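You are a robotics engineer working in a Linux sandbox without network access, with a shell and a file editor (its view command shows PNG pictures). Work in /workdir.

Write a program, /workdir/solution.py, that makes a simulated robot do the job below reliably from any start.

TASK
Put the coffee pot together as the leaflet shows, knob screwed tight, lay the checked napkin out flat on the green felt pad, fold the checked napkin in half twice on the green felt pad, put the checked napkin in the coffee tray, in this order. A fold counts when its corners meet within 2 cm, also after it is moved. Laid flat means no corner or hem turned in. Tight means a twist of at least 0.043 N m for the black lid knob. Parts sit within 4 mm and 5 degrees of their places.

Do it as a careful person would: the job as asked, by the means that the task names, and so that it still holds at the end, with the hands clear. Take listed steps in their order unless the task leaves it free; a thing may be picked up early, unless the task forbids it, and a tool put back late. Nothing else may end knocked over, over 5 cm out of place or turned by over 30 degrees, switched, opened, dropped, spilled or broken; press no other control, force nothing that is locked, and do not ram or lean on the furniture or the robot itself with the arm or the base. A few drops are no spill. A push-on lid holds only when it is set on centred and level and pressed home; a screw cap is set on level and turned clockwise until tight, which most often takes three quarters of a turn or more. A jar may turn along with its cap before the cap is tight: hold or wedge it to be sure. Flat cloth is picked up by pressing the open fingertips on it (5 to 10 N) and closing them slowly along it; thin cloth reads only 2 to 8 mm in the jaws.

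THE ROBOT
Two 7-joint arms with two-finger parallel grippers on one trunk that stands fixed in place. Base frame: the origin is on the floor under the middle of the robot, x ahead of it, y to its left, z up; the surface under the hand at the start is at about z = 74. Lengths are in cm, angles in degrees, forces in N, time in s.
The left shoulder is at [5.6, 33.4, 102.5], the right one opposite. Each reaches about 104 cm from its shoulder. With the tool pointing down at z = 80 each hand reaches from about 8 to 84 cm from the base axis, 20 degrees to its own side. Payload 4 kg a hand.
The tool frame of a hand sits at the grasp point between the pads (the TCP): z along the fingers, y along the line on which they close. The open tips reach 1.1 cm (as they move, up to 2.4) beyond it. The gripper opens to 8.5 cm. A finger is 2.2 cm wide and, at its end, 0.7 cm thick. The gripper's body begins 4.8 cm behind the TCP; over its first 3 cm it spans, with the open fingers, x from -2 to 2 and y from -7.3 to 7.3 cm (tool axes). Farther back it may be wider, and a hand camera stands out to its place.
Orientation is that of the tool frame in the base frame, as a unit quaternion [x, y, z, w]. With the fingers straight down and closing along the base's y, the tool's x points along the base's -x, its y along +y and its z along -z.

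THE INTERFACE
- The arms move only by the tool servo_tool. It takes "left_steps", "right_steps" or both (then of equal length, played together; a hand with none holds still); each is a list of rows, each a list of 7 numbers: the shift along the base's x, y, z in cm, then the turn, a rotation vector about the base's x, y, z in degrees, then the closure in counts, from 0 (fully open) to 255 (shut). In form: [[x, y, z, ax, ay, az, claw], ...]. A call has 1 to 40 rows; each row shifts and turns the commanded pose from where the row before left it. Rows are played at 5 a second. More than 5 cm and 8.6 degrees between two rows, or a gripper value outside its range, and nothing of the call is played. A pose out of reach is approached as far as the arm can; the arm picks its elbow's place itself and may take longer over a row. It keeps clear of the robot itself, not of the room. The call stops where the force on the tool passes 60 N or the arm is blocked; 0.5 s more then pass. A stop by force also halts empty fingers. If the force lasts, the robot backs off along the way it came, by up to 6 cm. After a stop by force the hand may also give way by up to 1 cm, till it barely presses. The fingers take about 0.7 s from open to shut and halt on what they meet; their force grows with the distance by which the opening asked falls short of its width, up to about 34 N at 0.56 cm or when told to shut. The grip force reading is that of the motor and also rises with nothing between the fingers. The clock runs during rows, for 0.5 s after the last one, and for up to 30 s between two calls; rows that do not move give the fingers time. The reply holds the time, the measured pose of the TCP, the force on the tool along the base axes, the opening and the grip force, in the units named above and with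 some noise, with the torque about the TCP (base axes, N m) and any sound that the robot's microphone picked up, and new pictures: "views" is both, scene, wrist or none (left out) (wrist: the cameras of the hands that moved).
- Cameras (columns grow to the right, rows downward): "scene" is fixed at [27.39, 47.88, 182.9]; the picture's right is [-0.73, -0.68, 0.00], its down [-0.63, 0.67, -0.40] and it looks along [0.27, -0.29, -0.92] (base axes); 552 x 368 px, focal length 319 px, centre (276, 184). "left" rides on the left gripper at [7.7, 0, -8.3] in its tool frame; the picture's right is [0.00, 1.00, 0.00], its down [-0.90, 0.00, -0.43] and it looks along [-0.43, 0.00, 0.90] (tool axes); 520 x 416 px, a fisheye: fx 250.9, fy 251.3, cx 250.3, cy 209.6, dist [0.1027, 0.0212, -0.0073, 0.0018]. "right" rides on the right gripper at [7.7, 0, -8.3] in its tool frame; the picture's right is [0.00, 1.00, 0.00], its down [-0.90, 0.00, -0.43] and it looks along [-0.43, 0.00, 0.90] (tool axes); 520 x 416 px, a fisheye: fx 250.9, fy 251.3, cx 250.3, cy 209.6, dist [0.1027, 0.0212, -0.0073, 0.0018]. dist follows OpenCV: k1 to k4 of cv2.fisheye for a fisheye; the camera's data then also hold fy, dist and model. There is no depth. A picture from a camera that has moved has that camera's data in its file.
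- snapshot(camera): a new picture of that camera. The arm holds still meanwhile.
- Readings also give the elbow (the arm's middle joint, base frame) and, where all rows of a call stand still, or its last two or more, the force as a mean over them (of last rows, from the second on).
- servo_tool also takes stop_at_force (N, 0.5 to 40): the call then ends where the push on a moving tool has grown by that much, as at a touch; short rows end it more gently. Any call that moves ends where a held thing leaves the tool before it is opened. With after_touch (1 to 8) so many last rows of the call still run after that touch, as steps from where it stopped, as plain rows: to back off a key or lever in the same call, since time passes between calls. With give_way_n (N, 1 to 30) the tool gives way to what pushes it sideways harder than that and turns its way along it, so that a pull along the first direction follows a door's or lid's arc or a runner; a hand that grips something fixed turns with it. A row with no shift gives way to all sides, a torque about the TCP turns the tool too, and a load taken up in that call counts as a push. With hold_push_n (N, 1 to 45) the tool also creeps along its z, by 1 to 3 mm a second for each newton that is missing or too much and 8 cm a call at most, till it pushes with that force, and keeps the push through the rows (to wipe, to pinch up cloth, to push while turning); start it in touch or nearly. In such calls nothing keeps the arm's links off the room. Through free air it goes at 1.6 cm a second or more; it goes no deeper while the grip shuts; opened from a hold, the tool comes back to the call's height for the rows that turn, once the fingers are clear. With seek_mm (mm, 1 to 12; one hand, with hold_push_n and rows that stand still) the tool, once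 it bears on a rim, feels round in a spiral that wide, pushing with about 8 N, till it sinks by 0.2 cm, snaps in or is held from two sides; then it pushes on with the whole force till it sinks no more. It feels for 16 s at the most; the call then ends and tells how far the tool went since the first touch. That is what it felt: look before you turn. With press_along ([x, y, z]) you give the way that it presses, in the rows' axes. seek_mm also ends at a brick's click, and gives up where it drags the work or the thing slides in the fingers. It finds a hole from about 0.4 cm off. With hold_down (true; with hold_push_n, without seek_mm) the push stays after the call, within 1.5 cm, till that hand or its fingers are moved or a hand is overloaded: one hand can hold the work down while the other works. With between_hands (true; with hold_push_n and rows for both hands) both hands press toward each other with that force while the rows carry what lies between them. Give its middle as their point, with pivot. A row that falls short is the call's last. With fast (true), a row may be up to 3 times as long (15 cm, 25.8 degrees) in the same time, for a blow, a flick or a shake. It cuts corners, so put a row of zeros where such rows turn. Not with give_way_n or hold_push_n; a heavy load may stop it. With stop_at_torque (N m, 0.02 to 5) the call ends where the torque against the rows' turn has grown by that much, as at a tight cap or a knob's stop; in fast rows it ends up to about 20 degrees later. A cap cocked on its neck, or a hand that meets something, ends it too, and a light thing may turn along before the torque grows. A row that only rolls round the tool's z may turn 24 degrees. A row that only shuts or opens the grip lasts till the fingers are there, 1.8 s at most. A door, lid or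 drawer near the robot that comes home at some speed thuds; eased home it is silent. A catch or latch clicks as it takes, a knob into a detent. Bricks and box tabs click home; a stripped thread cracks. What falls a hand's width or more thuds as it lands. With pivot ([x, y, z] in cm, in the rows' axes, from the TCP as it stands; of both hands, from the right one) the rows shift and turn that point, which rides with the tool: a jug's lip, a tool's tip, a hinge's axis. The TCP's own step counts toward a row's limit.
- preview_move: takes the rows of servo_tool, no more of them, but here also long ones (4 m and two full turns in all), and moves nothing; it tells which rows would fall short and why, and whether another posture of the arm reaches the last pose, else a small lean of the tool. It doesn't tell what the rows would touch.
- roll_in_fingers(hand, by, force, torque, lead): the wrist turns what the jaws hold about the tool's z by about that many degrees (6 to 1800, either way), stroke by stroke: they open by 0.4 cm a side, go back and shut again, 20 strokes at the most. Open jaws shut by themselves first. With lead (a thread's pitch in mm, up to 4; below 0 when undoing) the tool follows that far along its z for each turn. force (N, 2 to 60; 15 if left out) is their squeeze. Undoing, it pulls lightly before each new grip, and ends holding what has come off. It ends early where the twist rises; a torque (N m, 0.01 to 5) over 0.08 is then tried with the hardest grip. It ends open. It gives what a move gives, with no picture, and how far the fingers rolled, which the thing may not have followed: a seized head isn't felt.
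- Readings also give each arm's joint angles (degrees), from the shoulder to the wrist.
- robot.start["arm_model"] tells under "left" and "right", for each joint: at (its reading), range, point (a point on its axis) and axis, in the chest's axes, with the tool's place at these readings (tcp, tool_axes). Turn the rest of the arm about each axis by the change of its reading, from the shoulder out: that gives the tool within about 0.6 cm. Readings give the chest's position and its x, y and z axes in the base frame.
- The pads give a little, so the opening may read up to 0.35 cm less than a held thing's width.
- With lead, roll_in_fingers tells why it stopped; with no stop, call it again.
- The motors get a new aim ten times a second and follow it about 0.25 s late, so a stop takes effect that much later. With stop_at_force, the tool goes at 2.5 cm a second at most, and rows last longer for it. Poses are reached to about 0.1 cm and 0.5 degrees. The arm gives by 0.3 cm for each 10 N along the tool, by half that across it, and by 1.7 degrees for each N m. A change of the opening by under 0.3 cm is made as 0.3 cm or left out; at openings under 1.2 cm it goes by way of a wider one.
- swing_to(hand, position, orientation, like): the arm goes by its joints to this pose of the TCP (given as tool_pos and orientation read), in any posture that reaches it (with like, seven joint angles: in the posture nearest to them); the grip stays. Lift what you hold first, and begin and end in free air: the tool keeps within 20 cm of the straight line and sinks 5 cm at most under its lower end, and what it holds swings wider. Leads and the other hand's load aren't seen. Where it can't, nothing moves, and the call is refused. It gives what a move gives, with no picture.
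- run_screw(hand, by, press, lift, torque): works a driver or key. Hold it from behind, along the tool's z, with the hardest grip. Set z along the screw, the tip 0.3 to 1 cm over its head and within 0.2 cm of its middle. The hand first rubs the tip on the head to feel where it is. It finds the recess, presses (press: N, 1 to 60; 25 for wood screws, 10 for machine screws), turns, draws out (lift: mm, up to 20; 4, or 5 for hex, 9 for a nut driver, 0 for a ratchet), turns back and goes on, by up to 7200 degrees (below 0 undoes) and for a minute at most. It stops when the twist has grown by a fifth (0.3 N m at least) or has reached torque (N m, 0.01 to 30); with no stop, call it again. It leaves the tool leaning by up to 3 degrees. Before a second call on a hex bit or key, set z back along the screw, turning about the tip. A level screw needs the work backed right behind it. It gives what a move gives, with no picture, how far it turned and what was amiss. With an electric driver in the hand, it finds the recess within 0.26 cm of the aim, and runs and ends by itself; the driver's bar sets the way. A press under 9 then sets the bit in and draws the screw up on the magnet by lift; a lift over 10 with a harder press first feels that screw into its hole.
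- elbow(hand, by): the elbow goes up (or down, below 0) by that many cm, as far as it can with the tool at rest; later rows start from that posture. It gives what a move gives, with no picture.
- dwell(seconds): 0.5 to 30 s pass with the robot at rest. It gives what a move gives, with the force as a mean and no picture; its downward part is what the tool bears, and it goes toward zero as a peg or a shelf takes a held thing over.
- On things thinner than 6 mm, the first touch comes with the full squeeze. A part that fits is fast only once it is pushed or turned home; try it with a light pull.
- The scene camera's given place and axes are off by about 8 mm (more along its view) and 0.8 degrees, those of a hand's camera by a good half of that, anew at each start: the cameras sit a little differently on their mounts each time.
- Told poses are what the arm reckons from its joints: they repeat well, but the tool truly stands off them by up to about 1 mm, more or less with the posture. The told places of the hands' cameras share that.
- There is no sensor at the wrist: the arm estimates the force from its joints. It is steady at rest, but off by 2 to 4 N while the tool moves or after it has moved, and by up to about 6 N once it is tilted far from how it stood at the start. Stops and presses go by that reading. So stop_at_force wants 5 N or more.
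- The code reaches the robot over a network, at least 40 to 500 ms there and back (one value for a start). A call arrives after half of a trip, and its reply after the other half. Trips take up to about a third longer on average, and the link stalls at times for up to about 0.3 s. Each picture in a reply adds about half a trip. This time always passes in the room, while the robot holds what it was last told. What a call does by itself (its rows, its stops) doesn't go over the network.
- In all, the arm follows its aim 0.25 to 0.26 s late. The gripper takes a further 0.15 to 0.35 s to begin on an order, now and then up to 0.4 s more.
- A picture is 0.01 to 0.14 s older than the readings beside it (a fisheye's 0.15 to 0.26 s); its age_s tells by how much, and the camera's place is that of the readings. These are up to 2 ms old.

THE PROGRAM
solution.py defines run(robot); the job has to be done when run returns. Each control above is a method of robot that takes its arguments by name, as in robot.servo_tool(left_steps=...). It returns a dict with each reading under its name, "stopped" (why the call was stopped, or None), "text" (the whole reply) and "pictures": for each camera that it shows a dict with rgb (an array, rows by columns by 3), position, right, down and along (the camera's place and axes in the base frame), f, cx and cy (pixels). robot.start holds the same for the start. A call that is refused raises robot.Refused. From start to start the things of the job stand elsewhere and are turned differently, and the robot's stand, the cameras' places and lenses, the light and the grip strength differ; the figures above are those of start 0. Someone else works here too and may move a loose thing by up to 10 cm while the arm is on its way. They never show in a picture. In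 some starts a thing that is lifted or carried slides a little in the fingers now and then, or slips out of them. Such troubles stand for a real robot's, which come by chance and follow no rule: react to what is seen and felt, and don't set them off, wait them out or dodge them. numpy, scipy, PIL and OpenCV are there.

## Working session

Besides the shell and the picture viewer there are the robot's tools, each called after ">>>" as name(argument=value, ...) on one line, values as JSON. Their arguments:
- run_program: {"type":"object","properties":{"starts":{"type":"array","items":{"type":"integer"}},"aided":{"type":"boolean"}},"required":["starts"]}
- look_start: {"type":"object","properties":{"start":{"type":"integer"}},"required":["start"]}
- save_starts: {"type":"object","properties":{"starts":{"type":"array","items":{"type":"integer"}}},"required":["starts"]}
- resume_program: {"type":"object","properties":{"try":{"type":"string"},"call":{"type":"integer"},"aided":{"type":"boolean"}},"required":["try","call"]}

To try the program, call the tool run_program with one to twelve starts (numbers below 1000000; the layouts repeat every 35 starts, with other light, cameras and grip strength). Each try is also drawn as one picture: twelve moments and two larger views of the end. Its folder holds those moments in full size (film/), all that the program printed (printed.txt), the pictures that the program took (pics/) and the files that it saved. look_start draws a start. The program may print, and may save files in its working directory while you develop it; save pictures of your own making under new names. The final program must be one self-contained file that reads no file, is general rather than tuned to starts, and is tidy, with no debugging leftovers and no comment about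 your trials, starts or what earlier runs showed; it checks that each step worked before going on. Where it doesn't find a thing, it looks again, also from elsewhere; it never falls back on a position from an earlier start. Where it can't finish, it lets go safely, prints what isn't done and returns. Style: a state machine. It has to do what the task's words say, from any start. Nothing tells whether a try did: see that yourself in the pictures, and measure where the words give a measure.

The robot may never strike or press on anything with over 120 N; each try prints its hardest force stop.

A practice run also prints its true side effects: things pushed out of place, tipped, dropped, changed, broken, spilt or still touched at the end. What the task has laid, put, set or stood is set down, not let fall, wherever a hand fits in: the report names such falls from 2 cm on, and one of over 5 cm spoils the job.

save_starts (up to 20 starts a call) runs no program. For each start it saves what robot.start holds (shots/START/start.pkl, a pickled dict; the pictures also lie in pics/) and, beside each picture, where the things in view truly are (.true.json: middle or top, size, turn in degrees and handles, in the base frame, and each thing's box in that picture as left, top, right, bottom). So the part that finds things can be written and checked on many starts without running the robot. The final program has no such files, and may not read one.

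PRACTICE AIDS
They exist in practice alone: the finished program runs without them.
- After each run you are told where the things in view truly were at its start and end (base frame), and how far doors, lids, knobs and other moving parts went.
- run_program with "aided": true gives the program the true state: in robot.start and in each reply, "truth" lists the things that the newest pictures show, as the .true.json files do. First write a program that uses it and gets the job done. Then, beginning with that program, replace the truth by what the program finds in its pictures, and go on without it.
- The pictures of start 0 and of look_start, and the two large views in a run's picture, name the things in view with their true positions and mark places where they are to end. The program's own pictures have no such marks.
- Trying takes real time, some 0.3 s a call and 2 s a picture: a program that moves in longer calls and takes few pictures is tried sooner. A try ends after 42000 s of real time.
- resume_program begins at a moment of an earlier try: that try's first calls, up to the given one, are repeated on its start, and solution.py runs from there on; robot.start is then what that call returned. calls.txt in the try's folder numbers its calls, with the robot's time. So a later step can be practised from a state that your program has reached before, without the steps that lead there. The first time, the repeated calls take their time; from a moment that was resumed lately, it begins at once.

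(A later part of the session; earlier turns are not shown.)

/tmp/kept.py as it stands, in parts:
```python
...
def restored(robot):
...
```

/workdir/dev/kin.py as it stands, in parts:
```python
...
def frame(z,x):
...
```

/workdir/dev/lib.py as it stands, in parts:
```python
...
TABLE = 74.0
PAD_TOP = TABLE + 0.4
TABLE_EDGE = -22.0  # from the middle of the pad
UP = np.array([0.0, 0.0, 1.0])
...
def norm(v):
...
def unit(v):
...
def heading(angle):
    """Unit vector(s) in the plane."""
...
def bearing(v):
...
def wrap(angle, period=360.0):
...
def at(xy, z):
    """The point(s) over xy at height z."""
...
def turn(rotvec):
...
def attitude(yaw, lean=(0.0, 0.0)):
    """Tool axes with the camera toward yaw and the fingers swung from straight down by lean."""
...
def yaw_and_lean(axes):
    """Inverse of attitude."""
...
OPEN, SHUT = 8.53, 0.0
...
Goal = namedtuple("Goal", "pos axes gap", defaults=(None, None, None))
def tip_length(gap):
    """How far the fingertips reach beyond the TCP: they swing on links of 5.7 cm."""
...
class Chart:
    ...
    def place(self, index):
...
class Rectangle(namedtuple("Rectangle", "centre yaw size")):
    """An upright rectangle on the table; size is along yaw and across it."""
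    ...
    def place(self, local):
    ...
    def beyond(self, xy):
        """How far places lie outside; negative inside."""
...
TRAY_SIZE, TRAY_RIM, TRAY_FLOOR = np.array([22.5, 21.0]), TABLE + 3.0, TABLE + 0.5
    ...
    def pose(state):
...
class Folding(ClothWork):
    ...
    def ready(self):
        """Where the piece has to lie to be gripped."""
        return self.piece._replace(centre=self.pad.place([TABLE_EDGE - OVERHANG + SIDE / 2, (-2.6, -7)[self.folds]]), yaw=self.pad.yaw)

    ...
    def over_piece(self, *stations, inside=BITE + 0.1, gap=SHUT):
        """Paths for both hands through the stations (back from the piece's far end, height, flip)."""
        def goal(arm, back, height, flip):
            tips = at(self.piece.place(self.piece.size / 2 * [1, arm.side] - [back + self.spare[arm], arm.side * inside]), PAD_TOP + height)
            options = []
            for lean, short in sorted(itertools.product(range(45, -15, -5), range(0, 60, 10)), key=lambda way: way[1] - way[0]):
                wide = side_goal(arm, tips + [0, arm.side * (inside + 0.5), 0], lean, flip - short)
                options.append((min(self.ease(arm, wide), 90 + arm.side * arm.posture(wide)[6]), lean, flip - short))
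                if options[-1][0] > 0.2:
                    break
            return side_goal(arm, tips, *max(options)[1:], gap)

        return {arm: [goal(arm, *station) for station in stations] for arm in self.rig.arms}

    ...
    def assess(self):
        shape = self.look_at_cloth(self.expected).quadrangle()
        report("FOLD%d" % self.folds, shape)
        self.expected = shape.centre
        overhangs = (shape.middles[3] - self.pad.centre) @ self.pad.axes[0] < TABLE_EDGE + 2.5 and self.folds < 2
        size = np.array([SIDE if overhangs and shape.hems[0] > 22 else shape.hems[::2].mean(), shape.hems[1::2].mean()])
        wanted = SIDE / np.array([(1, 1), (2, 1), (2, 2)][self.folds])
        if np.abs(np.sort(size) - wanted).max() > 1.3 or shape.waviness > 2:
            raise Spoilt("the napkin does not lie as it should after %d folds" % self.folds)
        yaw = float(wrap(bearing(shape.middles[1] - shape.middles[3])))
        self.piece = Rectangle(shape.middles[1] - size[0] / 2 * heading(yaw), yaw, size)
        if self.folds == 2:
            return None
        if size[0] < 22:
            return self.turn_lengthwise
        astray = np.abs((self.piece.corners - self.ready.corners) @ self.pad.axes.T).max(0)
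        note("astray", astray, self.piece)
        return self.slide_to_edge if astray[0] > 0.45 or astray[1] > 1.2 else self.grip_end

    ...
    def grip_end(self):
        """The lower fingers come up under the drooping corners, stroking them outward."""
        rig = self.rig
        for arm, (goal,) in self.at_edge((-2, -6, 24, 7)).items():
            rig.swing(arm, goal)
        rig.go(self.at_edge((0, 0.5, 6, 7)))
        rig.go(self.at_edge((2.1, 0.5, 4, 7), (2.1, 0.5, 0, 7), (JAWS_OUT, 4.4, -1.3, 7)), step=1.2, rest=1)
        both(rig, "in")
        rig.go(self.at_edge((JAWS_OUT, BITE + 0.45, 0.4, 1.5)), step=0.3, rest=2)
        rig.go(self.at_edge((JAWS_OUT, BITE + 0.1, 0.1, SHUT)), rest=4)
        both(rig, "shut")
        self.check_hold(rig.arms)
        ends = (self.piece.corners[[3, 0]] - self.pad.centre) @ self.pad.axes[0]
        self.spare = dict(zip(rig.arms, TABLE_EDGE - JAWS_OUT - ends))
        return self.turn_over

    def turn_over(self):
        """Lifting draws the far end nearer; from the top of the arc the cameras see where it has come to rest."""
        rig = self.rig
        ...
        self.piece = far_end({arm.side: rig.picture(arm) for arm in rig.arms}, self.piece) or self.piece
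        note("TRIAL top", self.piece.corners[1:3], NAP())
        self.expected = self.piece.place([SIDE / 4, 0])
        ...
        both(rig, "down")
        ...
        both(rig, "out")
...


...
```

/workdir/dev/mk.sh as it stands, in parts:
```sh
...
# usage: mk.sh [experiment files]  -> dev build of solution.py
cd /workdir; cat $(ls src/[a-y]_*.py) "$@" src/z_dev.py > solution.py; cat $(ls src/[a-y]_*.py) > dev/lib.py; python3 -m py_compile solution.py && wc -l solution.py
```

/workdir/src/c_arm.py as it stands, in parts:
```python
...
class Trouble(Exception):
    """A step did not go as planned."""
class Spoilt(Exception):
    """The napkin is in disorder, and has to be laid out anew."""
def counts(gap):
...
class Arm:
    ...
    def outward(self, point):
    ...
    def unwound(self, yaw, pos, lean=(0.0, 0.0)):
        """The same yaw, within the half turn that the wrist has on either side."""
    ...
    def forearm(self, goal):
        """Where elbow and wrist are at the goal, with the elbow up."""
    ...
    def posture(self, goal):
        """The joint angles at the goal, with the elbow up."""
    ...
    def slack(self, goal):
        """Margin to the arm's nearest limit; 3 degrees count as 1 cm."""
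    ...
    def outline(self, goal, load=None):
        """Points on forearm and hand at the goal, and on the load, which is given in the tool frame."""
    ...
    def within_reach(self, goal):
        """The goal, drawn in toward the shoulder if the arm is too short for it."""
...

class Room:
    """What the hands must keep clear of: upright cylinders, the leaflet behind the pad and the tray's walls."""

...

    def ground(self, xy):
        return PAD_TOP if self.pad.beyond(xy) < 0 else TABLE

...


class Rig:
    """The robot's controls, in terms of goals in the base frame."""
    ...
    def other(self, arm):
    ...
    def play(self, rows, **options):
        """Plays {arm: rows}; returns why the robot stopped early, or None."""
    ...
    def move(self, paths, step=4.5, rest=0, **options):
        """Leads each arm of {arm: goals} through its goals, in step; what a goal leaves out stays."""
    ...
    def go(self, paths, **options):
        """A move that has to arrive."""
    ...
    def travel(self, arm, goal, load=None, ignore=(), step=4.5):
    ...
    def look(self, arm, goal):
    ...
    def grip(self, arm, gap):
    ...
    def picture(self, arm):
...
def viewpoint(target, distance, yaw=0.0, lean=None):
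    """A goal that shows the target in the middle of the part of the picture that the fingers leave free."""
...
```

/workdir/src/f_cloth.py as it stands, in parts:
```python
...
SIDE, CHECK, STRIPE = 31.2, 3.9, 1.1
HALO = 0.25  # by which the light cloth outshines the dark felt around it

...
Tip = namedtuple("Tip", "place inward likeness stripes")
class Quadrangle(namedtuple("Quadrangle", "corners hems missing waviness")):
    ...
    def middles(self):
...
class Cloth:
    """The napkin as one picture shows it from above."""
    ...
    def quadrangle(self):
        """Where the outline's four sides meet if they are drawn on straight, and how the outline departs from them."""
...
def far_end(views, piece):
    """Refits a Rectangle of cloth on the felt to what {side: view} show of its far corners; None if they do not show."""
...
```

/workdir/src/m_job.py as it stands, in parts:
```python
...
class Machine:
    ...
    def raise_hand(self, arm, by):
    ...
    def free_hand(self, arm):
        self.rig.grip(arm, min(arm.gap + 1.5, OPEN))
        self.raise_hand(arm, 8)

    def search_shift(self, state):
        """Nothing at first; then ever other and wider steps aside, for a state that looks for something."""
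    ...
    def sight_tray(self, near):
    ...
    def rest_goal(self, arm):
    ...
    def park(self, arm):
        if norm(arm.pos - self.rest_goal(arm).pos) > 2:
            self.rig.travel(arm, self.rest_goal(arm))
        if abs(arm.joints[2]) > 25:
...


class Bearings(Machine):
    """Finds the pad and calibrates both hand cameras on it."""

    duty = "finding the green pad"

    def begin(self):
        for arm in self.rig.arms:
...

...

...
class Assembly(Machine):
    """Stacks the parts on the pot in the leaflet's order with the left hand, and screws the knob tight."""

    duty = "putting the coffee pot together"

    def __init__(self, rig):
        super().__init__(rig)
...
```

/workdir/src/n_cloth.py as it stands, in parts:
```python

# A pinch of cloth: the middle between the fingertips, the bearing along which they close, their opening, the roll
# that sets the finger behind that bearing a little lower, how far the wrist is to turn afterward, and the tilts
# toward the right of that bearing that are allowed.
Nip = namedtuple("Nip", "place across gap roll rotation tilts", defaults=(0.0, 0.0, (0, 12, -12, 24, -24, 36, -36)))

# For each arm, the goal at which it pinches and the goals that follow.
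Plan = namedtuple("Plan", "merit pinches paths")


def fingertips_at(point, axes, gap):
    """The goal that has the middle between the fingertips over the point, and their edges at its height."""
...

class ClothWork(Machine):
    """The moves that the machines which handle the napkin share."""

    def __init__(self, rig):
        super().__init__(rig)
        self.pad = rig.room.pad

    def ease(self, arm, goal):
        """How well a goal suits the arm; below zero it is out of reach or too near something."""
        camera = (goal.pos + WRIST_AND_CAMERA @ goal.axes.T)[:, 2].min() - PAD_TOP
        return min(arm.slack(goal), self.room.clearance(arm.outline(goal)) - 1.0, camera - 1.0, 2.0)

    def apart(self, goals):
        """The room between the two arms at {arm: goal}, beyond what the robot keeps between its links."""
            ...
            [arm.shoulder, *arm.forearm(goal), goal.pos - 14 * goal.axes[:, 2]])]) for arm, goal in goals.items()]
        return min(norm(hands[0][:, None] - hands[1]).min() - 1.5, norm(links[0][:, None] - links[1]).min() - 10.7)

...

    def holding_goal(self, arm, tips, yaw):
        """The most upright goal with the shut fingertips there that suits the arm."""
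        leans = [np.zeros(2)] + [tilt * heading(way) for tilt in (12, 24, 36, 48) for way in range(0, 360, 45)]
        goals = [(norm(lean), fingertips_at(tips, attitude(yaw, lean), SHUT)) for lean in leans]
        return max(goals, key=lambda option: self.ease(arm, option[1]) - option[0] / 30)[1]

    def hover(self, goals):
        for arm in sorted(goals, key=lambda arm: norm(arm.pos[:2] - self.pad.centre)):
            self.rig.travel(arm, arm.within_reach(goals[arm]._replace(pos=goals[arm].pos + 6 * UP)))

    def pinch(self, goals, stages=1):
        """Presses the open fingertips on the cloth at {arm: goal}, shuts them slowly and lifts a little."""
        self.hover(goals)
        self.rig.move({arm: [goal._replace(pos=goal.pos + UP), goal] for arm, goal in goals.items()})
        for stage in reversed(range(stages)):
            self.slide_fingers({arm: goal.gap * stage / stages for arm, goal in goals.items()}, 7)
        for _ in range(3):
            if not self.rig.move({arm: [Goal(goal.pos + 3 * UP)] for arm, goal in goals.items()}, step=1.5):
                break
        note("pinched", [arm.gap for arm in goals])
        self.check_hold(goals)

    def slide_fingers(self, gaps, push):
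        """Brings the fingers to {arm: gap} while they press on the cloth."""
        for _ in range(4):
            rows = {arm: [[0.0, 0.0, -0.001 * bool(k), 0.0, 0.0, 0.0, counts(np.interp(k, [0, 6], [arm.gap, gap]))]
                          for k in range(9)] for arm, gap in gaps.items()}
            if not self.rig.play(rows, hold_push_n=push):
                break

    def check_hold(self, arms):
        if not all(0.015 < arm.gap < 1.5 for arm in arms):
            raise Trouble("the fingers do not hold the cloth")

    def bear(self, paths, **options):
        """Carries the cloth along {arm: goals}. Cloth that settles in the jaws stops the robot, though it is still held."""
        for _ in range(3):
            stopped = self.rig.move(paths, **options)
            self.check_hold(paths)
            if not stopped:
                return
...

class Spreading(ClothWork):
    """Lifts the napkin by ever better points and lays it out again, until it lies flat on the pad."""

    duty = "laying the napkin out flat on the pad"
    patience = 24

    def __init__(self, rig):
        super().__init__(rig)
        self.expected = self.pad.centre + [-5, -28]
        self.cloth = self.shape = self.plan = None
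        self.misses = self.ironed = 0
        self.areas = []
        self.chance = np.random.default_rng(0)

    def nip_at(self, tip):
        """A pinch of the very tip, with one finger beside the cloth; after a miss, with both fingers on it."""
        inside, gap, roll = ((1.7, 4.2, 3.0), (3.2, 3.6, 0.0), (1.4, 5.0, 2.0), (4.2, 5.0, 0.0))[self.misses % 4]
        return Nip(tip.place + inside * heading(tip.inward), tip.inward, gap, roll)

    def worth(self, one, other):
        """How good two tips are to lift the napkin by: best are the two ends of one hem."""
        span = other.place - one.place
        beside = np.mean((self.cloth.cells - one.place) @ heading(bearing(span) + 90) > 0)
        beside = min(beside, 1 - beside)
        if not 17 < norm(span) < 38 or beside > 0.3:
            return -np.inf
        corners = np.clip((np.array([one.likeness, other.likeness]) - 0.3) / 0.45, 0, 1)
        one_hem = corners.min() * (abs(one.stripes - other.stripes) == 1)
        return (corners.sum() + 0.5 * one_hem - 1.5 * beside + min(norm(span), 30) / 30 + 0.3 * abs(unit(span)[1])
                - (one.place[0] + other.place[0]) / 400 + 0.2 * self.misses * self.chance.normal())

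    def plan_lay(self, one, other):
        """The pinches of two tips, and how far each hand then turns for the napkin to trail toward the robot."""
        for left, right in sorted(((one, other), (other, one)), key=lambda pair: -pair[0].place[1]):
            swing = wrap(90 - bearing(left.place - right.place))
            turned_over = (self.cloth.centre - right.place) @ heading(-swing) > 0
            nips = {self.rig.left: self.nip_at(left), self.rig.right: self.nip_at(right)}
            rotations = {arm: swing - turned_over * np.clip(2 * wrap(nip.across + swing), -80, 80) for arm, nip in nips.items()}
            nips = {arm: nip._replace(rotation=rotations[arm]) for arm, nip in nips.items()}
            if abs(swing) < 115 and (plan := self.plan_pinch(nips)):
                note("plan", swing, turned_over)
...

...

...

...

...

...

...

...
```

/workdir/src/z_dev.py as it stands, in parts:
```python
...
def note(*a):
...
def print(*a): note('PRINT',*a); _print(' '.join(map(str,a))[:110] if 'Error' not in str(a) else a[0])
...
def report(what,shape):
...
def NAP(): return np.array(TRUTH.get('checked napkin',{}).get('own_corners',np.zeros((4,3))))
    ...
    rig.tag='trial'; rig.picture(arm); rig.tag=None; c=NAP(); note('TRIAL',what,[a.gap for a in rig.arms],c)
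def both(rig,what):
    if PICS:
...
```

View /workdir/dev/o.png

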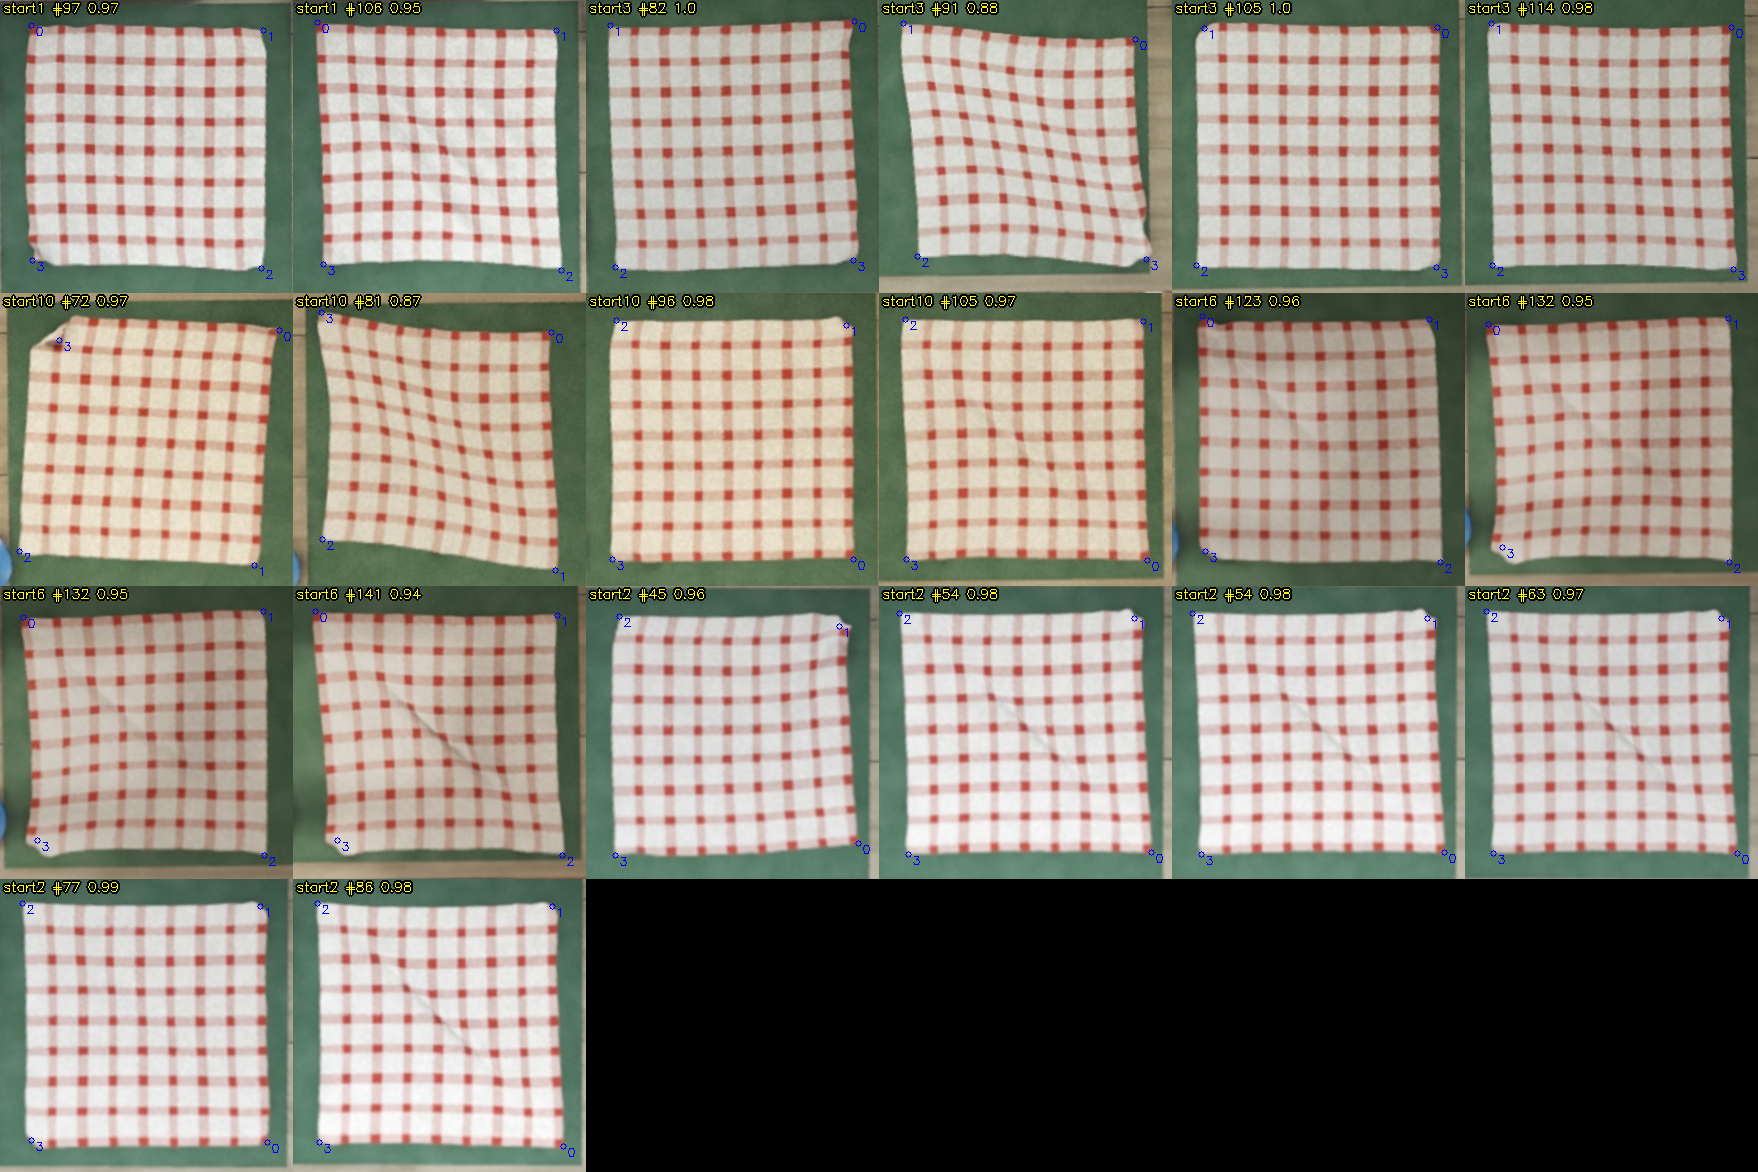

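```bash
cd /workdir; rm -rf dev/src_bak2; cp -r src dev/src_bak2; cat > /tmp/e.py <<'E'
import sys; sys.path.insert(0,'/workdir/dev'); from ed import *
sub('n_cloth.py',
'.min() - 1.5, norm(links[0][:, None] - links[1]).min() - 10.7)','.min() - 2.3, norm(links[0][:, None] - links[1]).min() - 15)',
'''# A pinch of cloth: the middle between the fingertips, the bearing along which they close, their opening, the roll
# that sets the finger behind that bearing a little lower, how far the wrist is to turn afterward, and the tilts
# toward the right of that bearing that are allowed.
Nip = namedtuple("Nip", "place across gap roll rotation tilts", defaults=(0.0, 0.0, (0, 12, -12, 24, -24, 36, -36)))

# For each arm, the goal at which it pinches and the goals that follow.
Plan = namedtuple("Plan", "merit pinches paths")
''','''# ---------------------------------------------------------------- handling the napkin

# A pinch of cloth: the middle between the fingertips, the bearing along which they close, their opening, the roll
# that sets the finger behind that bearing a little lower, and how far the wrist is to turn afterward.
Nip = namedtuple("Nip", "place across gap roll rotation", defaults=(0.0, 0.0))
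''')
cut('n_cloth.py','    def apart(self','class Spreading','''    def holding_goal(self, arm, tips, yaw):
        """The most upright goal with the shut fingertips there that suits the arm."""
        leans = [np.zeros(2)] + [tilt * heading(way) for tilt in (12, 24, 36, 48) for way in range(0, 360, 45)]
        goals = [(norm(lean), fingertips_at(tips, attitude(yaw, lean), SHUT)) for lean in leans]
        return max(goals, key=lambda option: self.ease(arm, option[1]) - option[0] / 30)[1]

    def hover(self, goals):
        for arm in sorted(goals, key=lambda arm: norm(arm.pos[:2] - self.pad.centre)):
            self.rig.travel(arm, arm.within_reach(goals[arm]._replace(pos=goals[arm].pos + 6 * UP)))

    def check_hold(self, arms):
        if not all(map(holds_cloth, arms)):
            raise Trouble("the fingers do not hold the cloth")

    def bear(self, paths, **options):
        """Carries the cloth along {arm: goals}. Cloth that settles in the jaws stops the robot, so it sets out again."""
        for _ in range(4):
            stopped = self.rig.move(paths, **options)
            if not stopped:
                return
            if max(norm(arm.force) for arm in paths) > 12:
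                break
            paths = {arm: path[int(np.argmin([norm(goal.pos - arm.pos) for goal in path])):] for arm, path in paths.items()}
            paths = {arm: path[-min(map(len, paths.values())):] for arm, path in paths.items()}
        raise Trouble(stopped)

    def shove(self, poses, touches, gap=SHUT, yaw=0):
        """Slides the cloth through the poses (x, y, yaw), pressing lightly at {arm: place on the cloth}."""
        frames = [Rectangle(pose[:2], pose[2], None) for ends in itertools.pairwise(poses) for pose in np.linspace(*ends, 4)]
        paths = {arm: [fingertips_at(at(frame.place(touch), PAD_TOP + 0.25), attitude(frame.yaw + yaw), gap) for frame in frames]
                 for arm, touch in touches.items()}
        self.hover({arm: path[0] for arm, path in paths.items()})
        self.rig.move({arm: [Goal(path[0].pos + UP), path[0]] for arm, path in paths.items()})
        self.rig.move({arm: [path[0]] * 2 + path for arm, path in paths.items()}, step=1.0, hold_push_n=4)
        self.rig.move({arm: [Goal(arm.pos + 5 * UP)] for arm in paths})

    def look_at_cloth(self):
        """Looks where the napkin is expected, and from there on until all of it is in the picture."""
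        self.park(self.rig.left)
        for _ in range(4):
            view = self.rig.look(self.rig.right, viewpoint(at(self.expected - [4, 0], PAD_TOP), 42, 0, (8, 0)))
            try:
                cloth = Cloth(view, self.expected, self.room)
            except Trouble:
                self.expected = self.pad.centre + next(self.lookouts)
                continue
            astray, self.expected = norm(cloth.centre - self.expected), cloth.centre
            if astray < (15 if cloth.whole else 4):
                return cloth
        raise Trouble("the napkin is not in sight")

    def abandon(self):
        """Sets down whatever cloth is still held before it lets go."""
        holders = [arm for arm in self.rig.arms if holds_cloth(arm) and arm.pos[2] > PAD_TOP + 8]
        for height in range(5, 25, 3) if holders else ():
            onto_table = max(self.pad.centre[0] - 8 - min(arm.pos[0] for arm in holders), 0)
            goals = {arm: arm.goal._replace(pos=at(arm.pos[:2] + [onto_table, 0], PAD_TOP + height)) for arm in holders}
            if all(self.ease(arm, goal) > 0 for arm, goal in goals.items()):
                self.rig.move({arm: [goal] for arm, goal in goals.items()}, step=2)
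                break
        super().abandon()

    def recover(self):
        self.abandon()
        for arm in self.rig.arms:
            self.park(arm)
        return self.begin


''')
sub('n_cloth.py','''class ClothWork(Machine):''','''def holds_cloth(arm):
    return arm.asked_gap == SHUT and 0.05 < arm.gap < 1.5


class ClothWork(Machine):''','''        self.pad = rig.room.pad

''','''        self.pad = rig.room.pad
        self.expected = self.pad.centre
        self.lookouts = itertools.cycle([(0, 0), (-5, -28), (18, -28), (-8, 20)])

''')
cut('n_cloth.py','class Spreading',None,'''class Spreading(ClothWork):
    """Lifts the napkin by ever better points and lays it out again, until it lies flat on the pad."""

    patience = 36

    def __init__(self, rig):
        super().__init__(rig)
        self.expected = self.pad.centre + [-5, -22]
        self.cloth = self.shape = self.plan = None
        self.misses = self.strokes = 0
        self.areas = []
        self.chance = np.random.default_rng(0)

    def nip_at(self, tip):
        """A pinch of the very tip, with one finger beside the cloth; after a miss, askew or with both fingers on it."""
        inside, skew, gap, roll = ((1.6, 0, 4.6, 2.5), (1.5, 25, 5, 2), (1.5, -25, 5, 2), (4, 45, 4, 0))[self.misses % 4]
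        return Nip(tip.place + inside * heading(tip.inward + skew * (roll > 0)), tip.inward + skew, gap, roll)

    def worth(self, one, other):
        """How good two tips are to lift the napkin by: best are the two ends of one hem."""
        span = other.place - one.place
        beside = np.mean((self.cloth.cells - one.place) @ heading(bearing(span) + 90) > 0)
        beside = min(beside, 1 - beside)
        if not 17 < norm(span) < 38 or beside > 0.3:
            return -np.inf
        corners = np.clip((np.array([one.likeness, other.likeness]) - 0.3) / 0.45, 0, 1)
        one_hem = corners.min() * (abs(one.stripes - other.stripes) == 1)
        return (corners.sum() + 0.5 * one_hem - 1.5 * beside + min(norm(span), 30) / 30 + 0.3 * abs(unit(span)[1])
                - (one.place[0] + other.place[0]) / 400 + 0.2 * max(self.misses - 1, 0) * self.chance.normal())

    def pinch_options(self, arm, nip):
        """(merit, goal) for each way in which the arm can make the nip."""
        ground = min(self.room.ground(nip.place + out * heading(nip.across)) for out in (-2.5, 2.5))
        for yaw, tilt in itertools.product((nip.across - 90, nip.across + 90), range(-36, 37, 12)):
            lean = tilt * heading(nip.across - 90) + nip.roll * heading(nip.across)
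            goal = fingertips_at(at(nip.place, ground + 0.05), attitude(yaw, lean), nip.gap)
            ease = min(arm.slack(goal._replace(pos=goal.pos + 3 * UP)), self.ease(arm, goal))
            wound = abs(arm.unwound(yaw, nip.place) + nip.rotation + 15 * arm.side)
            if ease > 0:
                yield ease - abs(tilt) / 6 - max(wound - 100, 0) / 15, goal

    def plan_pinch(self, nips):
        """The easiest {arm: goal} for the pinches {arm: nip}; None if there is none."""
        plans = []
        for choice in itertools.product(*(self.pinch_options(arm, nip) for arm, nip in nips.items())):
            merits, goals = zip(*choice)
            plans.append((sum(merits), dict(zip(nips, goals))))
        return next((goals for _, goals in sorted(plans, key=lambda plan: -plan[0]) if room_between(goals) > 1), None)

    def plan_lay(self, one, other):
        """The pinches of two tips, and how far each hand then turns for the napkin to trail toward the robot."""
        for left, right in sorted(((one, other), (other, one)), key=lambda pair: -pair[0].place[1]):
            swing = wrap(90 - bearing(left.place - right.place))
            turned_over = (self.cloth.centre - right.place) @ heading(-swing) > 0
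            nips = {self.rig.left: self.nip_at(left), self.rig.right: self.nip_at(right)}
            rotations = {arm: swing - turned_over * np.clip(2 * wrap(nip.across + swing), -80, 80) for arm, nip in nips.items()}
            nips = {arm: nip._replace(rotation=rotations[arm]) for arm, nip in nips.items()}
            if abs(swing) < 115 and (goals := self.plan_pinch(nips)):
                note("plan", swing, turned_over)
                return goals, rotations
        return None

    def pinch(self, goals):
        """Presses the open fingertips on the cloth at {arm: goal}, shuts them slowly and lifts a little."""
        self.misses += 1
        self.hover(goals)
        self.rig.move({arm: [goal._replace(pos=goal.pos + UP), goal] for arm, goal in goals.items()})
        for share in (0.35, 0.0):
            rows = {arm: [[0.0, 0.0, -0.001 * bool(k), 0.0, 0.0, 0.0, counts(np.interp(k, [0, 5], [arm.gap, share * goal.gap]))]
                          for k in range(8)] for arm, goal in goals.items()}
            self.rig.play(rows, hold_push_n=7)
        self.bear({arm: [Goal(goal.pos + 3 * UP)] for arm, goal in goals.items()}, step=1.5)
        note("pinched", [arm.gap for arm in goals], "variant", self.misses - 1)
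        self.check_hold(goals)

    def release(self, arms):
        """Opens the fingers, with the lower one staying where it is, and draws them back."""
        paths = {}
        for arm in arms:
            opened = arm.pos + 1.3 * arm.axes[2, 1] * arm.axes[:, 1]
            clear = opened - 4.5 * arm.axes[:, 2]
            paths[arm] = [arm.within_reach(Goal(pos, arm.axes, 2.8)) for pos in [opened] * 4 + [clear, clear + 3 * UP]]
        self.bear(paths, step=1.5)
        self.misses = 0

    # The states.

    def begin(self):
        return self.assess

    def assess(self):
        self.cloth = cloth = self.look_at_cloth()
        self.shape = shape = cloth.quadrangle()
        note("CLOTH area", cloth.area, "open", TRUTH.get("checked napkin", {}).get("lies_open"), shape.hems, shape.missing, shape.waviness, TRUTH.get("checked napkin", {}).get("own_corners"))
        if np.abs(shape.hems - SIDE).max() < 1.5 and shape.waviness < 1.6 and shape.missing.max() < 3.5:
            if self.pad.beyond(shape.corners).max() > -1.3 or abs(shape.yaw) > 5:
                return self.square_up
            if shape.missing.max() < (0.9 if self.strokes else CURLED) and shape.waviness < 1.0:
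                return None
            if shape.missing.max() >= CURLED and self.strokes < 2:
                return self.smooth
        self.strokes = 0
        self.areas.append(cloth.area)
        stuck = len(self.areas) > 3 and max(self.areas[-3:]) < min(self.areas[-4] + 40, 0.7 * SIDE ** 2)
        if cloth.area > 0.31 * SIDE ** 2 and not stuck:
            pairs = [(self.worth(*pair), pair) for pair in itertools.combinations(cloth.tips(), 2)]
            for worth, pair in sorted(pairs, key=lambda option: -option[0]):
                self.plan = np.isfinite(worth) and self.plan_lay(*pair)
                if self.plan:
                    note("PAIR", min(t.likeness for t in pair) > .55, *pair)
                    return self.lay_by_two
        self.areas.clear()
        return self.lay_by_one

    def lay_by_one(self):
        """Hangs the napkin from one tip, which undoes its tangles, and draws it out along the pad."""
        arm, middle = self.rig.right, self.cloth.centre
        tips = sorted(self.cloth.tips(), key=lambda tip: -max(tip.likeness, 0.5) + (self.misses > 1) * self.chance.normal())
        nips = [self.nip_at(tip)._replace(rotation=wrap(-90 - tip.inward, 180)) for tip in tips]
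        for nip in nips + [Nip(middle, bearing(arm.outward(middle)) + 90, 6)]:
            if goals := self.plan_pinch({arm: nip}):
                break
        else:
            raise Trouble("no part of the napkin is within reach")
        note("ONE", Tip(nip.place - 1.6 * heading(nip.across), float(nip.across), 0.0, 0))
        self.pinch(goals)
        yaw = yaw_and_lean(arm.axes)[0] + nip.rotation
        end = at(self.pad.centre + [-3, 14], PAD_TOP + 1)
        way = [at(nip.place, PAD_TOP + 36), end + [0, -45, 46], end + [0, -22, 23], end]
        self.bear({arm: [self.holding_goal(arm, point, yaw) for point in way[:2]]}, rest=3)
        self.check_hold([arm])
        self.bear({arm: [self.holding_goal(arm, point, yaw) for point in way[2:]]}, step=3.5)
        self.release([arm])
        self.expected = end[:2] + [0, -18]
        return self.assess

    def lay_by_two(self):
        """Hangs the napkin from two tips, pulls it taut, and draws it onto the pad over the table's edge."""
        def abreast(*stations):
            return {arm: [self.holding_goal(arm, at(self.pad.centre + [x, arm.side * width / 2 - 0.7], PAD_TOP + z), yaws[arm])
                          for x, z in stations] for arm in goals}

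        def reached():
            return norm(np.subtract(*(arm.pos + tip_length(SHUT) * arm.axes[:, 2] for arm in goals)))

        rig, (goals, rotations) = self.rig, self.plan
        self.pinch(goals)
        self.expected = self.pad.centre
        yaws = {arm: arm.unwound(yaw_and_lean(arm.axes)[0], arm.pos) for arm in goals}
        middle = (rig.left.pos + rig.right.pos) / 2
        width = max(reached() - 2, 17)
        self.bear({arm: [arm.within_reach(Goal(at(0.95 * arm.pos + 0.05 * middle, PAD_TOP + 14), arm.axes))] for arm in goals})
        self.check_hold(goals)
        yaws = {arm: np.clip(yaw + rotations[arm] + 15 * arm.side, -135, 135) - 15 * arm.side for arm, yaw in yaws.items()}
        self.bear(abreast((-8, 37)), rest=2)
        self.check_hold(goals)
        rig.move({rig.right: [Goal(rig.right.pos + [0, width - 42, 0])]}, step=0.4, stop_at_force=7)
        width = reached() - 0.6
        note("STRETCH", width + 0.6, rig.left.force, rig.right.force)
        self.check_hold(goals)
        self.bear(abreast((TABLE_EDGE - 4, 36), (TABLE_EDGE - 4, 19)), step=3, rest=3)
        self.bear(abreast((TABLE_EDGE + 14, 7), (13.5, 1)), step=2.5)
        self.release(goals)
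        return self.assess

    def square_up(self):
        """Presses lightly with both hands, and so slides the napkin straight and to the middle of the pad."""
        self.shove([[*self.shape.centre, self.shape.yaw], [*self.pad.place([-1, -1.5]), self.pad.yaw]],
                   {arm: [0, 10 * arm.side] for arm in self.rig.arms})
        self.expected = self.pad.centre
        return self.assess

    def smooth(self):
        """Strokes the curled corners out toward their tips, just high enough not to drag the cloth."""
        for arm, ends in ((self.rig.left, (2, 3)), (self.rig.right, (0, 1))):
            for corner in (self.shape.corners[k] for k in ends if self.shape.missing[k] >= CURLED):
                self.park(self.rig.other(arm))
                inward = unit(self.shape.centre - corner)
                goal = self.holding_goal(arm, at(corner, PAD_TOP), wrap(bearing(inward) + 90, 180))
                path = [goal._replace(pos=goal.pos + at(inside * inward, height))
                        for inside, height in ((7, 1.5), (7, 0.35), (3, 0.35), (0, 0.25), (-1.5, 0.25), (-1.5, 3))]
                self.hover({arm: path[1]})
                self.rig.move({arm: path}, step=1.2)
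        self.strokes += 1
        return self.assess
''')
sub('f_cloth.py','HALO = 0.25 ','CURLED = 0.6  # so much of a corner\'s tip is missing from the outline where it does not lie flat\nHALO = 0.25 ')
sub('c_arm.py','''class Room:''','''def room_between(goals):
    """The room between the two arms at {arm: goal}, beyond what the robot keeps between its links."""
    if len(goals) < 2:
        return np.inf
    hands = [arm.outline(goal)[::2] for arm, goal in goals.items()]
    links = [np.concatenate([np.linspace(*ends, 12) for ends in itertools.pairwise(
        [arm.shoulder, *arm.forearm(goal), goal.pos - 14 * goal.axes[:, 2]])]) for arm, goal in goals.items()]
    return min(norm(hands[0][:, None] - hands[1]).min() - 2.3, norm(links[0][:, None] - links[1]).min() - 15)


class Room:''','''        return PAD_TOP if self.pad.beyond(xy) < 0 else TABLE''','''        return PAD_TOP if self.pad.beyond(xy) < 0 else TRAY_FLOOR if self.tray.beyond(xy) < 0 else TABLE''')
sub('m_job.py','''        self.rig.grip(arm, min(arm.gap + 1.5, OPEN))
        self.raise_hand(arm, 8)
''','''        """Opens the fingers a little and draws them back and up."""
        self.rig.grip(arm, min(arm.gap + 1.5, OPEN))
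        self.rig.move({arm: [arm.within_reach(arm.goal._replace(pos=arm.pos - 4 * arm.axes[:, 2]))]}, step=1.5)
        self.raise_hand(arm, 5)
''','''        if norm(arm.pos - self.rest_goal(arm).pos) > 2:
''','''        if abs(arm.axes[1, 2]) > 0.5:
            self.raise_hand(arm, max(TABLE + 26 - arm.pos[2], 0))
            self.rig.swing(arm, self.rest_goal(arm))
        if norm(arm.pos - self.rest_goal(arm).pos) > 2:
''','''    duty = "finding the green pad"

''','','''    duty = "putting the coffee pot together"

''','')
E
python3 /tmp/e.py
cat > src/o_fold.py <<'E'


JAWS_OUT = 1.9  # from the table's edge to the middle of the jaws


def side_goal(arm, tips, lean, flip, gap=SHUT, toe=0.0):
    """The goal with the fingertips there, pointing inward from the arm's own side.

    flip rolls the jaws away from the robot, and toe turns the fingers away from it.
    """
    axes = turn(UP * arm.side * toe) @ attitude(arm.side * flip, (0, -arm.side * lean))
    return Goal(tips - tip_length(gap) * axes[:, 2], axes, gap)


class EdgeWork(ClothWork):
    """Slides the napkin's near end just over the table's edge, where the jaws can take its corners by their faces.

    The napkin has been folded so many times. Its end overhangs by so much, and the fingertips reach in by bite.
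    """

    patience = 16
    folds, overhang, bite = 0, 2.4, 1.6

    def __init__(self, rig):
        super().__init__(rig)
        self.hands = rig.arms
        self.expected = self.pad.place([-5, -4])
        self.piece = None
        self.turned = self.folds == 0

    def measure(self, folds, lengthwise):
        """Finds the piece as a Rectangle; it has to have the size that goes with so many folds."""
        shape = self.look_at_cloth().quadrangle()
        report("FOLD%d" % folds, shape)
        wanted = SIDE / np.array([(1, 1), (1, 2) if lengthwise else (2, 1), (2, 2)][folds])
        size = np.array([shape.hems[::2].mean(), shape.hems[1::2].mean()])
        if (shape.middles[3] - self.pad.centre) @ self.pad.axes[0] < TABLE_EDGE + 2.5 and abs(size[0] - wanted[0]) < 7:
            size[0] = wanted[0]
        if np.abs(size - wanted).max() > 1.3 or shape.waviness > 2:
            raise Spoilt("the napkin does not lie as it should after %d folds" % folds)
        yaw = float(wrap(bearing(shape.middles[1] - shape.middles[3])))
        self.piece = Rectangle(shape.middles[1] - size[0] / 2 * heading(yaw), yaw, size)

    def slide(self, *poses):
        """Moves the piece through the poses: whole by two hands, folded by the spread fingers of one."""
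        if self.folds:
            self.shove(poses, {self.rig.right: [0.5, 0]}, 8.4, -90 * (self.folds == 1))
        else:
            self.shove(poses, {arm: [-8, 10 * arm.side] for arm in self.rig.arms})
        self.expected = np.array(poses[-1][:2])

    @property
    def ready(self):
        """Where the piece has to lie to be gripped."""
        centre = self.pad.place([TABLE_EDGE - self.overhang + self.piece.size[0] / 2, (-2.6, -7, -5)[self.folds]])
        return self.piece._replace(centre=centre, yaw=self.pad.yaw)

    def at_edge(self, *stations):
        """Paths for the hands through the stations (out from the table's edge, in from the cloth's side, height, gap)."""
        sides = dict(zip(self.rig.arms, (self.piece.corners[[3, 0]] - self.pad.centre) @ self.pad.axes[1]))
        return {arm: [side_goal(arm, at(self.pad.place([TABLE_EDGE - out, sides[arm] - arm.side * inside]), TABLE + height), 55, 0, gap, 4)
                      for out, inside, height, gap in stations] for arm in self.hands}

    # The states.

    def begin(self):
        return self.assess

    def assess(self):
        self.measure(self.folds, self.turned)
        if not self.turned:
            return self.quarter_turn
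        astray = np.abs((self.piece.corners - self.ready.corners) @ self.pad.axes.T).max(0)
        note("astray", astray, self.piece)
        return self.slide_to_edge if astray[0] > 0.45 or astray[1] > 1.2 else self.grip_end

    def quarter_turn(self):
        """Turns the piece clockwise, which brings its loose corners to the near right."""
        middle = self.pad.place([-1, -2])
        self.slide([*self.piece.centre, self.piece.yaw + 90], [*middle, 80], [*middle, -2])
        self.turned = True
        return self.assess

    def slide_to_edge(self):
        self.slide(*([*piece.centre, piece.yaw] for piece in (self.piece, self.ready)))
        return self.assess

    def grip_end(self):
        """The lower fingers come up under the drooping corners, stroking them outward."""
        rig = self.rig
        for arm, (goal,) in self.at_edge((-2, -6, 24, 7)).items():
            rig.swing(arm, goal)
        rig.go(self.at_edge((0, 0.5, 6, 7)))
        rig.go(self.at_edge((2.1, 0.5, 4, 7), (2.1, 0.5, 0, 7), (JAWS_OUT, self.bite + 2.8, -1.3, 7)), step=1.2, rest=1)
        both(rig, "in", self.hands)
        rig.go(self.at_edge((JAWS_OUT, self.bite + 0.35, 0.4, 1.5)), step=0.3, rest=2)
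        rig.go(self.at_edge((JAWS_OUT, self.bite, 0.1, SHUT)), rest=4)
        both(rig, "shut", self.hands)
        self.check_hold(self.hands)
        return self.carry


class Folding(EdgeWork):
    """Halves the napkin by turning its near end over onto its far end."""

    def __init__(self, rig, folds):
        self.folds = folds
        super().__init__(rig)
        self.spare = {}

    def over_piece(self, *stations, inside=EdgeWork.bite, gap=SHUT):
        """Paths for both hands through the stations (back from the piece's far end, height, flip)."""
        def goal(arm, back, height, flip):
            tips = at(self.piece.place(self.piece.size / 2 * [1, arm.side] - [back + self.spare[arm], arm.side * inside]), PAD_TOP + height)
            options = []
            for lean, short in sorted(itertools.product(range(45, -15, -5), range(0, 60, 10)), key=lambda way: way[1] - way[0]):
                wide = side_goal(arm, tips + [0, arm.side * (inside + 0.5), 0], lean, flip - short)
                options.append((min(self.ease(arm, wide), 90 + arm.side * arm.posture(wide)[6]), lean, flip - short))
                if options[-1][0] > 0.2:
                    break
            return side_goal(arm, tips, *max(options)[1:], gap)

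        return {arm: [goal(arm, *station) for station in stations] for arm in self.hands}

    # The states.

    def carry(self):
        """Lifting draws the far end nearer; from the top of the arc the cameras see where it has come to rest."""
        rig = self.rig
        ends = (self.piece.corners[[3, 0]] - self.pad.centre) @ self.pad.axes[0]
        self.spare = dict(zip(rig.arms, TABLE_EDGE - JAWS_OUT - ends))
        self.piece = self.piece._replace(centre=self.piece.place([-9.5, 0]))
        self.bear(self.over_piece((20, 5, 25), (19, 17, 70), (15, 14, 92), (10.5, 11, 115)), step=1.5, rest=2)
        self.piece = far_end({arm.side: rig.picture(arm) for arm in rig.arms}, self.piece) or self.piece
        note("TRIAL top", self.piece.corners[1:3], NAP())
        self.expected = self.piece.place([SIDE / 4, 0])
        self.bear(self.over_piece((6, 7, 145), (2.3, 3.5, 172), (0, 1.1, 179)), step=1.0, rest=1)
        both(rig, "down", self.hands)
        out = [self.over_piece((0, height, 179), inside=inside, gap=1.6) for inside, height in [(self.bite, 1.4)] * 3 + [(-1, 1.4), (-1, 5)]]
        rig.move({arm: [step[arm][0] for step in out] for arm in rig.arms}, step=0.8)
        rig.move(self.over_piece((12, 22, 100), inside=-4, gap=1.6))
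        for arm in rig.arms:
            rig.swing(arm, self.rest_goal(arm))
        return self.check

    def check(self):
        self.measure(self.folds + 1, False)


class Stowing(EdgeWork):
    """Carries the folded napkin by its four corners, so that they stay together, and lays it in the tray."""

    folds, overhang, bite = 2, 2.9, 2.6

    def __init__(self, rig):
        super().__init__(rig)
        self.hands = [rig.right]

    def over_tray(self, *stations, gap=SHUT):
        """A path for the right hand through the stations (from the tray's middle toward its near left corner, height, lean)."""
        tray = self.room.tray
        yaw = wrap(tray.yaw, 90)
        return {self.rig.right: [side_goal(self.rig.right, at(tray.centre + heading(yaw) + along * heading(yaw + 135), TRAY_FLOOR + height),
                                           lean, 0, gap, 90 - yaw) for along, height, lean in stations]}

    # The states.

    def begin(self):
        return self.assess if self.sight_tray(self.room.tray.centre + self.search_shift("begin")) else self.begin

    def carry(self):
        rig, arm = self.rig, self.rig.right
        corner = self.piece.corners[0]
        lift = [side_goal(arm, at(corner + inward * heading(45), PAD_TOP + height), lean, 0, SHUT, toe)
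                for inward, height, lean, toe in ((3, 4, 50, 4), (7, 14, 35, 15), (16, 26, 25, 45))]
        self.bear({arm: lift}, step=1.5)
        self.check_hold([arm])
        watch(rig, "lifted")
        self.bear(self.over_tray((-9, 25, 45)), step=2, rest=4)
        watch(rig, "hang")
        self.bear(self.over_tray((-8, 19.5, 45), (-2, 15, 45), (4, 9, 42)), step=1)
        watch(rig, "half")
        self.bear(self.over_tray((7.5, 4, 35), (8.5, 1.5, 28)), step=1, rest=1)
        watch(rig, "down")
        self.bear(self.over_tray(*[(8.5, 1.8, 28)] * 4, (10.3, 2.8, 25), (10.3, 10, 25), gap=2), step=0.8)
        watch(rig, "out")
        return self.check

    def check(self):
        self.park(self.rig.left)
        self.sight_tray(self.room.tray.centre)
        c = NAP(); note("TRAY", norm(c[:, None] - c).max(), c)
E
cat > src/y_run.py <<'E'


# ---------------------------------------------------------------- the job

class Job(Machine):
    """The steps of the task in their order, each done by a machine of its own."""

    patience = 4
    DUTIES = ("putting the coffee pot together", "laying the napkin out flat", "folding the napkin twice",
              "putting the napkin in the tray")

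    def __init__(self, rig):
        super().__init__(rig)
        self.done = 0

    def step(self, machine, following, done):
        """Runs a step's machine. A napkin that has come into disorder is laid out anew."""
        try:
            if not machine.run():
                return self.withdraw
        except Spoilt as spoilt:
            print(spoilt)
            self.done = 1
            return self.spread
        self.done = done
        return following

    # The states.

    def begin(self):
        return self.step(Bearings(self.rig), self.assemble, 0)

    def assemble(self):
        return self.step(Assembly(self.rig), self.spread, 1)

    def spread(self):
        return self.step(Spreading(self.rig), self.fold, 2)

    def fold(self):
        return self.step(Folding(self.rig, 0), self.fold_again, 2)

    def fold_again(self):
        return self.step(Folding(self.rig, 1), self.stow, 3)

    def stow(self):
        return self.step(Stowing(self.rig), self.withdraw, 4)

    def withdraw(self):
        for arm in self.rig.arms:
            self.park(arm)

    def recover(self):
        self.abandon()
        return self.withdraw


def run(robot):
    job = Job(Rig(robot))
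    job.run()
    if job.done < len(job.DUTIES):
        print("Not done: %s." % "; ".join(job.DUTIES[job.done:]))
E
python3 - <<'E'
import sys; sys.path.insert(0,'/workdir/dev'); from ed import *
cut('z_dev.py','def both(',None,'''def both(rig,what,arms):
    if PICS:
        rig.tag='trial'
        for a in arms: rig.picture(a)
    rig.tag=None; note('TRIAL',what,[a.gap for a in rig.arms],NAP())
def watch(rig,what):
    if PICS>1 and what=='hang': rig.travel(rig.left, rig.left.within_reach(viewpoint(at(rig.room.tray.centre, TABLE+8), 48, -70, 60 * heading(-70))))
    both(rig,what,rig.arms if PICS>1 else [rig.right])
PICS=globals().get('PICS',1)
''')
E
cat > dev/x1.py <<'E'

PICS=2
def run(robot):
    rig=restored(robot); print(Stowing(rig).run())
E
dev/res.sh 060_start5 dev/x1.py; tail -4 runs/060_start5/calls.txt | cut -c1-150; cat dev/t_p6.py; cat dev/tr.sh dev/t_b.py
```

```text
1909 solution.py
145 368.3 s swing_to
146 372.1 s swing_to
147 375.0 s servo_tool
148 375.1 s snapshot
from t_plan import *
import time
for n in range(20):
    rig=rigof(n); M=Folding(rig); p=rig.room.pad.centre; print(n,p,end=' '); M.spare={a:.5 for a in rig.arms}; t=time.time()
    for M.folds,w in((0,31.2),(1,15.3)):
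        M.piece=Rectangle(p,0,np.array([31.2,w])); M.piece=M.ready
        P=M.at_edge((-2,-6,24,7),(0,.5,8,7),(2.1,.5,4,7),(1.9,1.6,0,0))
        print('edge',[min(round(a.slack(g)) for g in P[a]) for a in P],end=' ')
        M.piece=M.piece._replace(centre=M.piece.place([-9.5,0]))
        P=M.over_piece((20,5,25),(19,17,70),(10.5,11,115),(6,7,145),(0,1.1,179))
        print(*[' '.join(f'{norm(yaw_and_lean(g.axes)[1])*np.sign(-a.side*g.axes[1,2]):.0f}:{a.side*a.unwound(yaw_and_lean(g.axes)[0],g.pos,yaw_and_lean(g.axes)[1]):.0f}' for g in P[a][-2:])+f'/{min(M.ease(a,g) for g in P[a]):.0f}' for a in P],sep=', ',end=' | ')
    print(round(time.time()-t,1))
print(np.round(rig.right.posture(Goal(np.array([57.61,-12.28,79.68]),side_goal(rig.right,np.zeros(3),42,172).axes))))
#!/bin/bash
cd /workdir; for r in $(ls -d runs/$1*); do dev/lg.sh ${r#runs/} 230 | grep -E '\] (TRIAL|far_end|astray|FOLD|TRAY|pinched|PRINT)|STOP|^<run|Error' | sed 's/np.float64//g'; done; cd dev; python3 t_b.py $1
from t_seq import *
V=[v for r in runs(*sys.argv[1:]) for v in load(r)]
T=[v for a in('left','right') for v in V if v.tag=='trial' and v.arm==a]
mont([label(v.rgb[150:370,100:400].copy(),f'{v.arm} {v.call}') for v in T]+[draw(v,18,.138,outline=False)[0][20:240,:260] for v in V[1:] if 'look_at_cloth' in v.tag][-2:],'/workdir/dev/o.png',5,1.0)
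```

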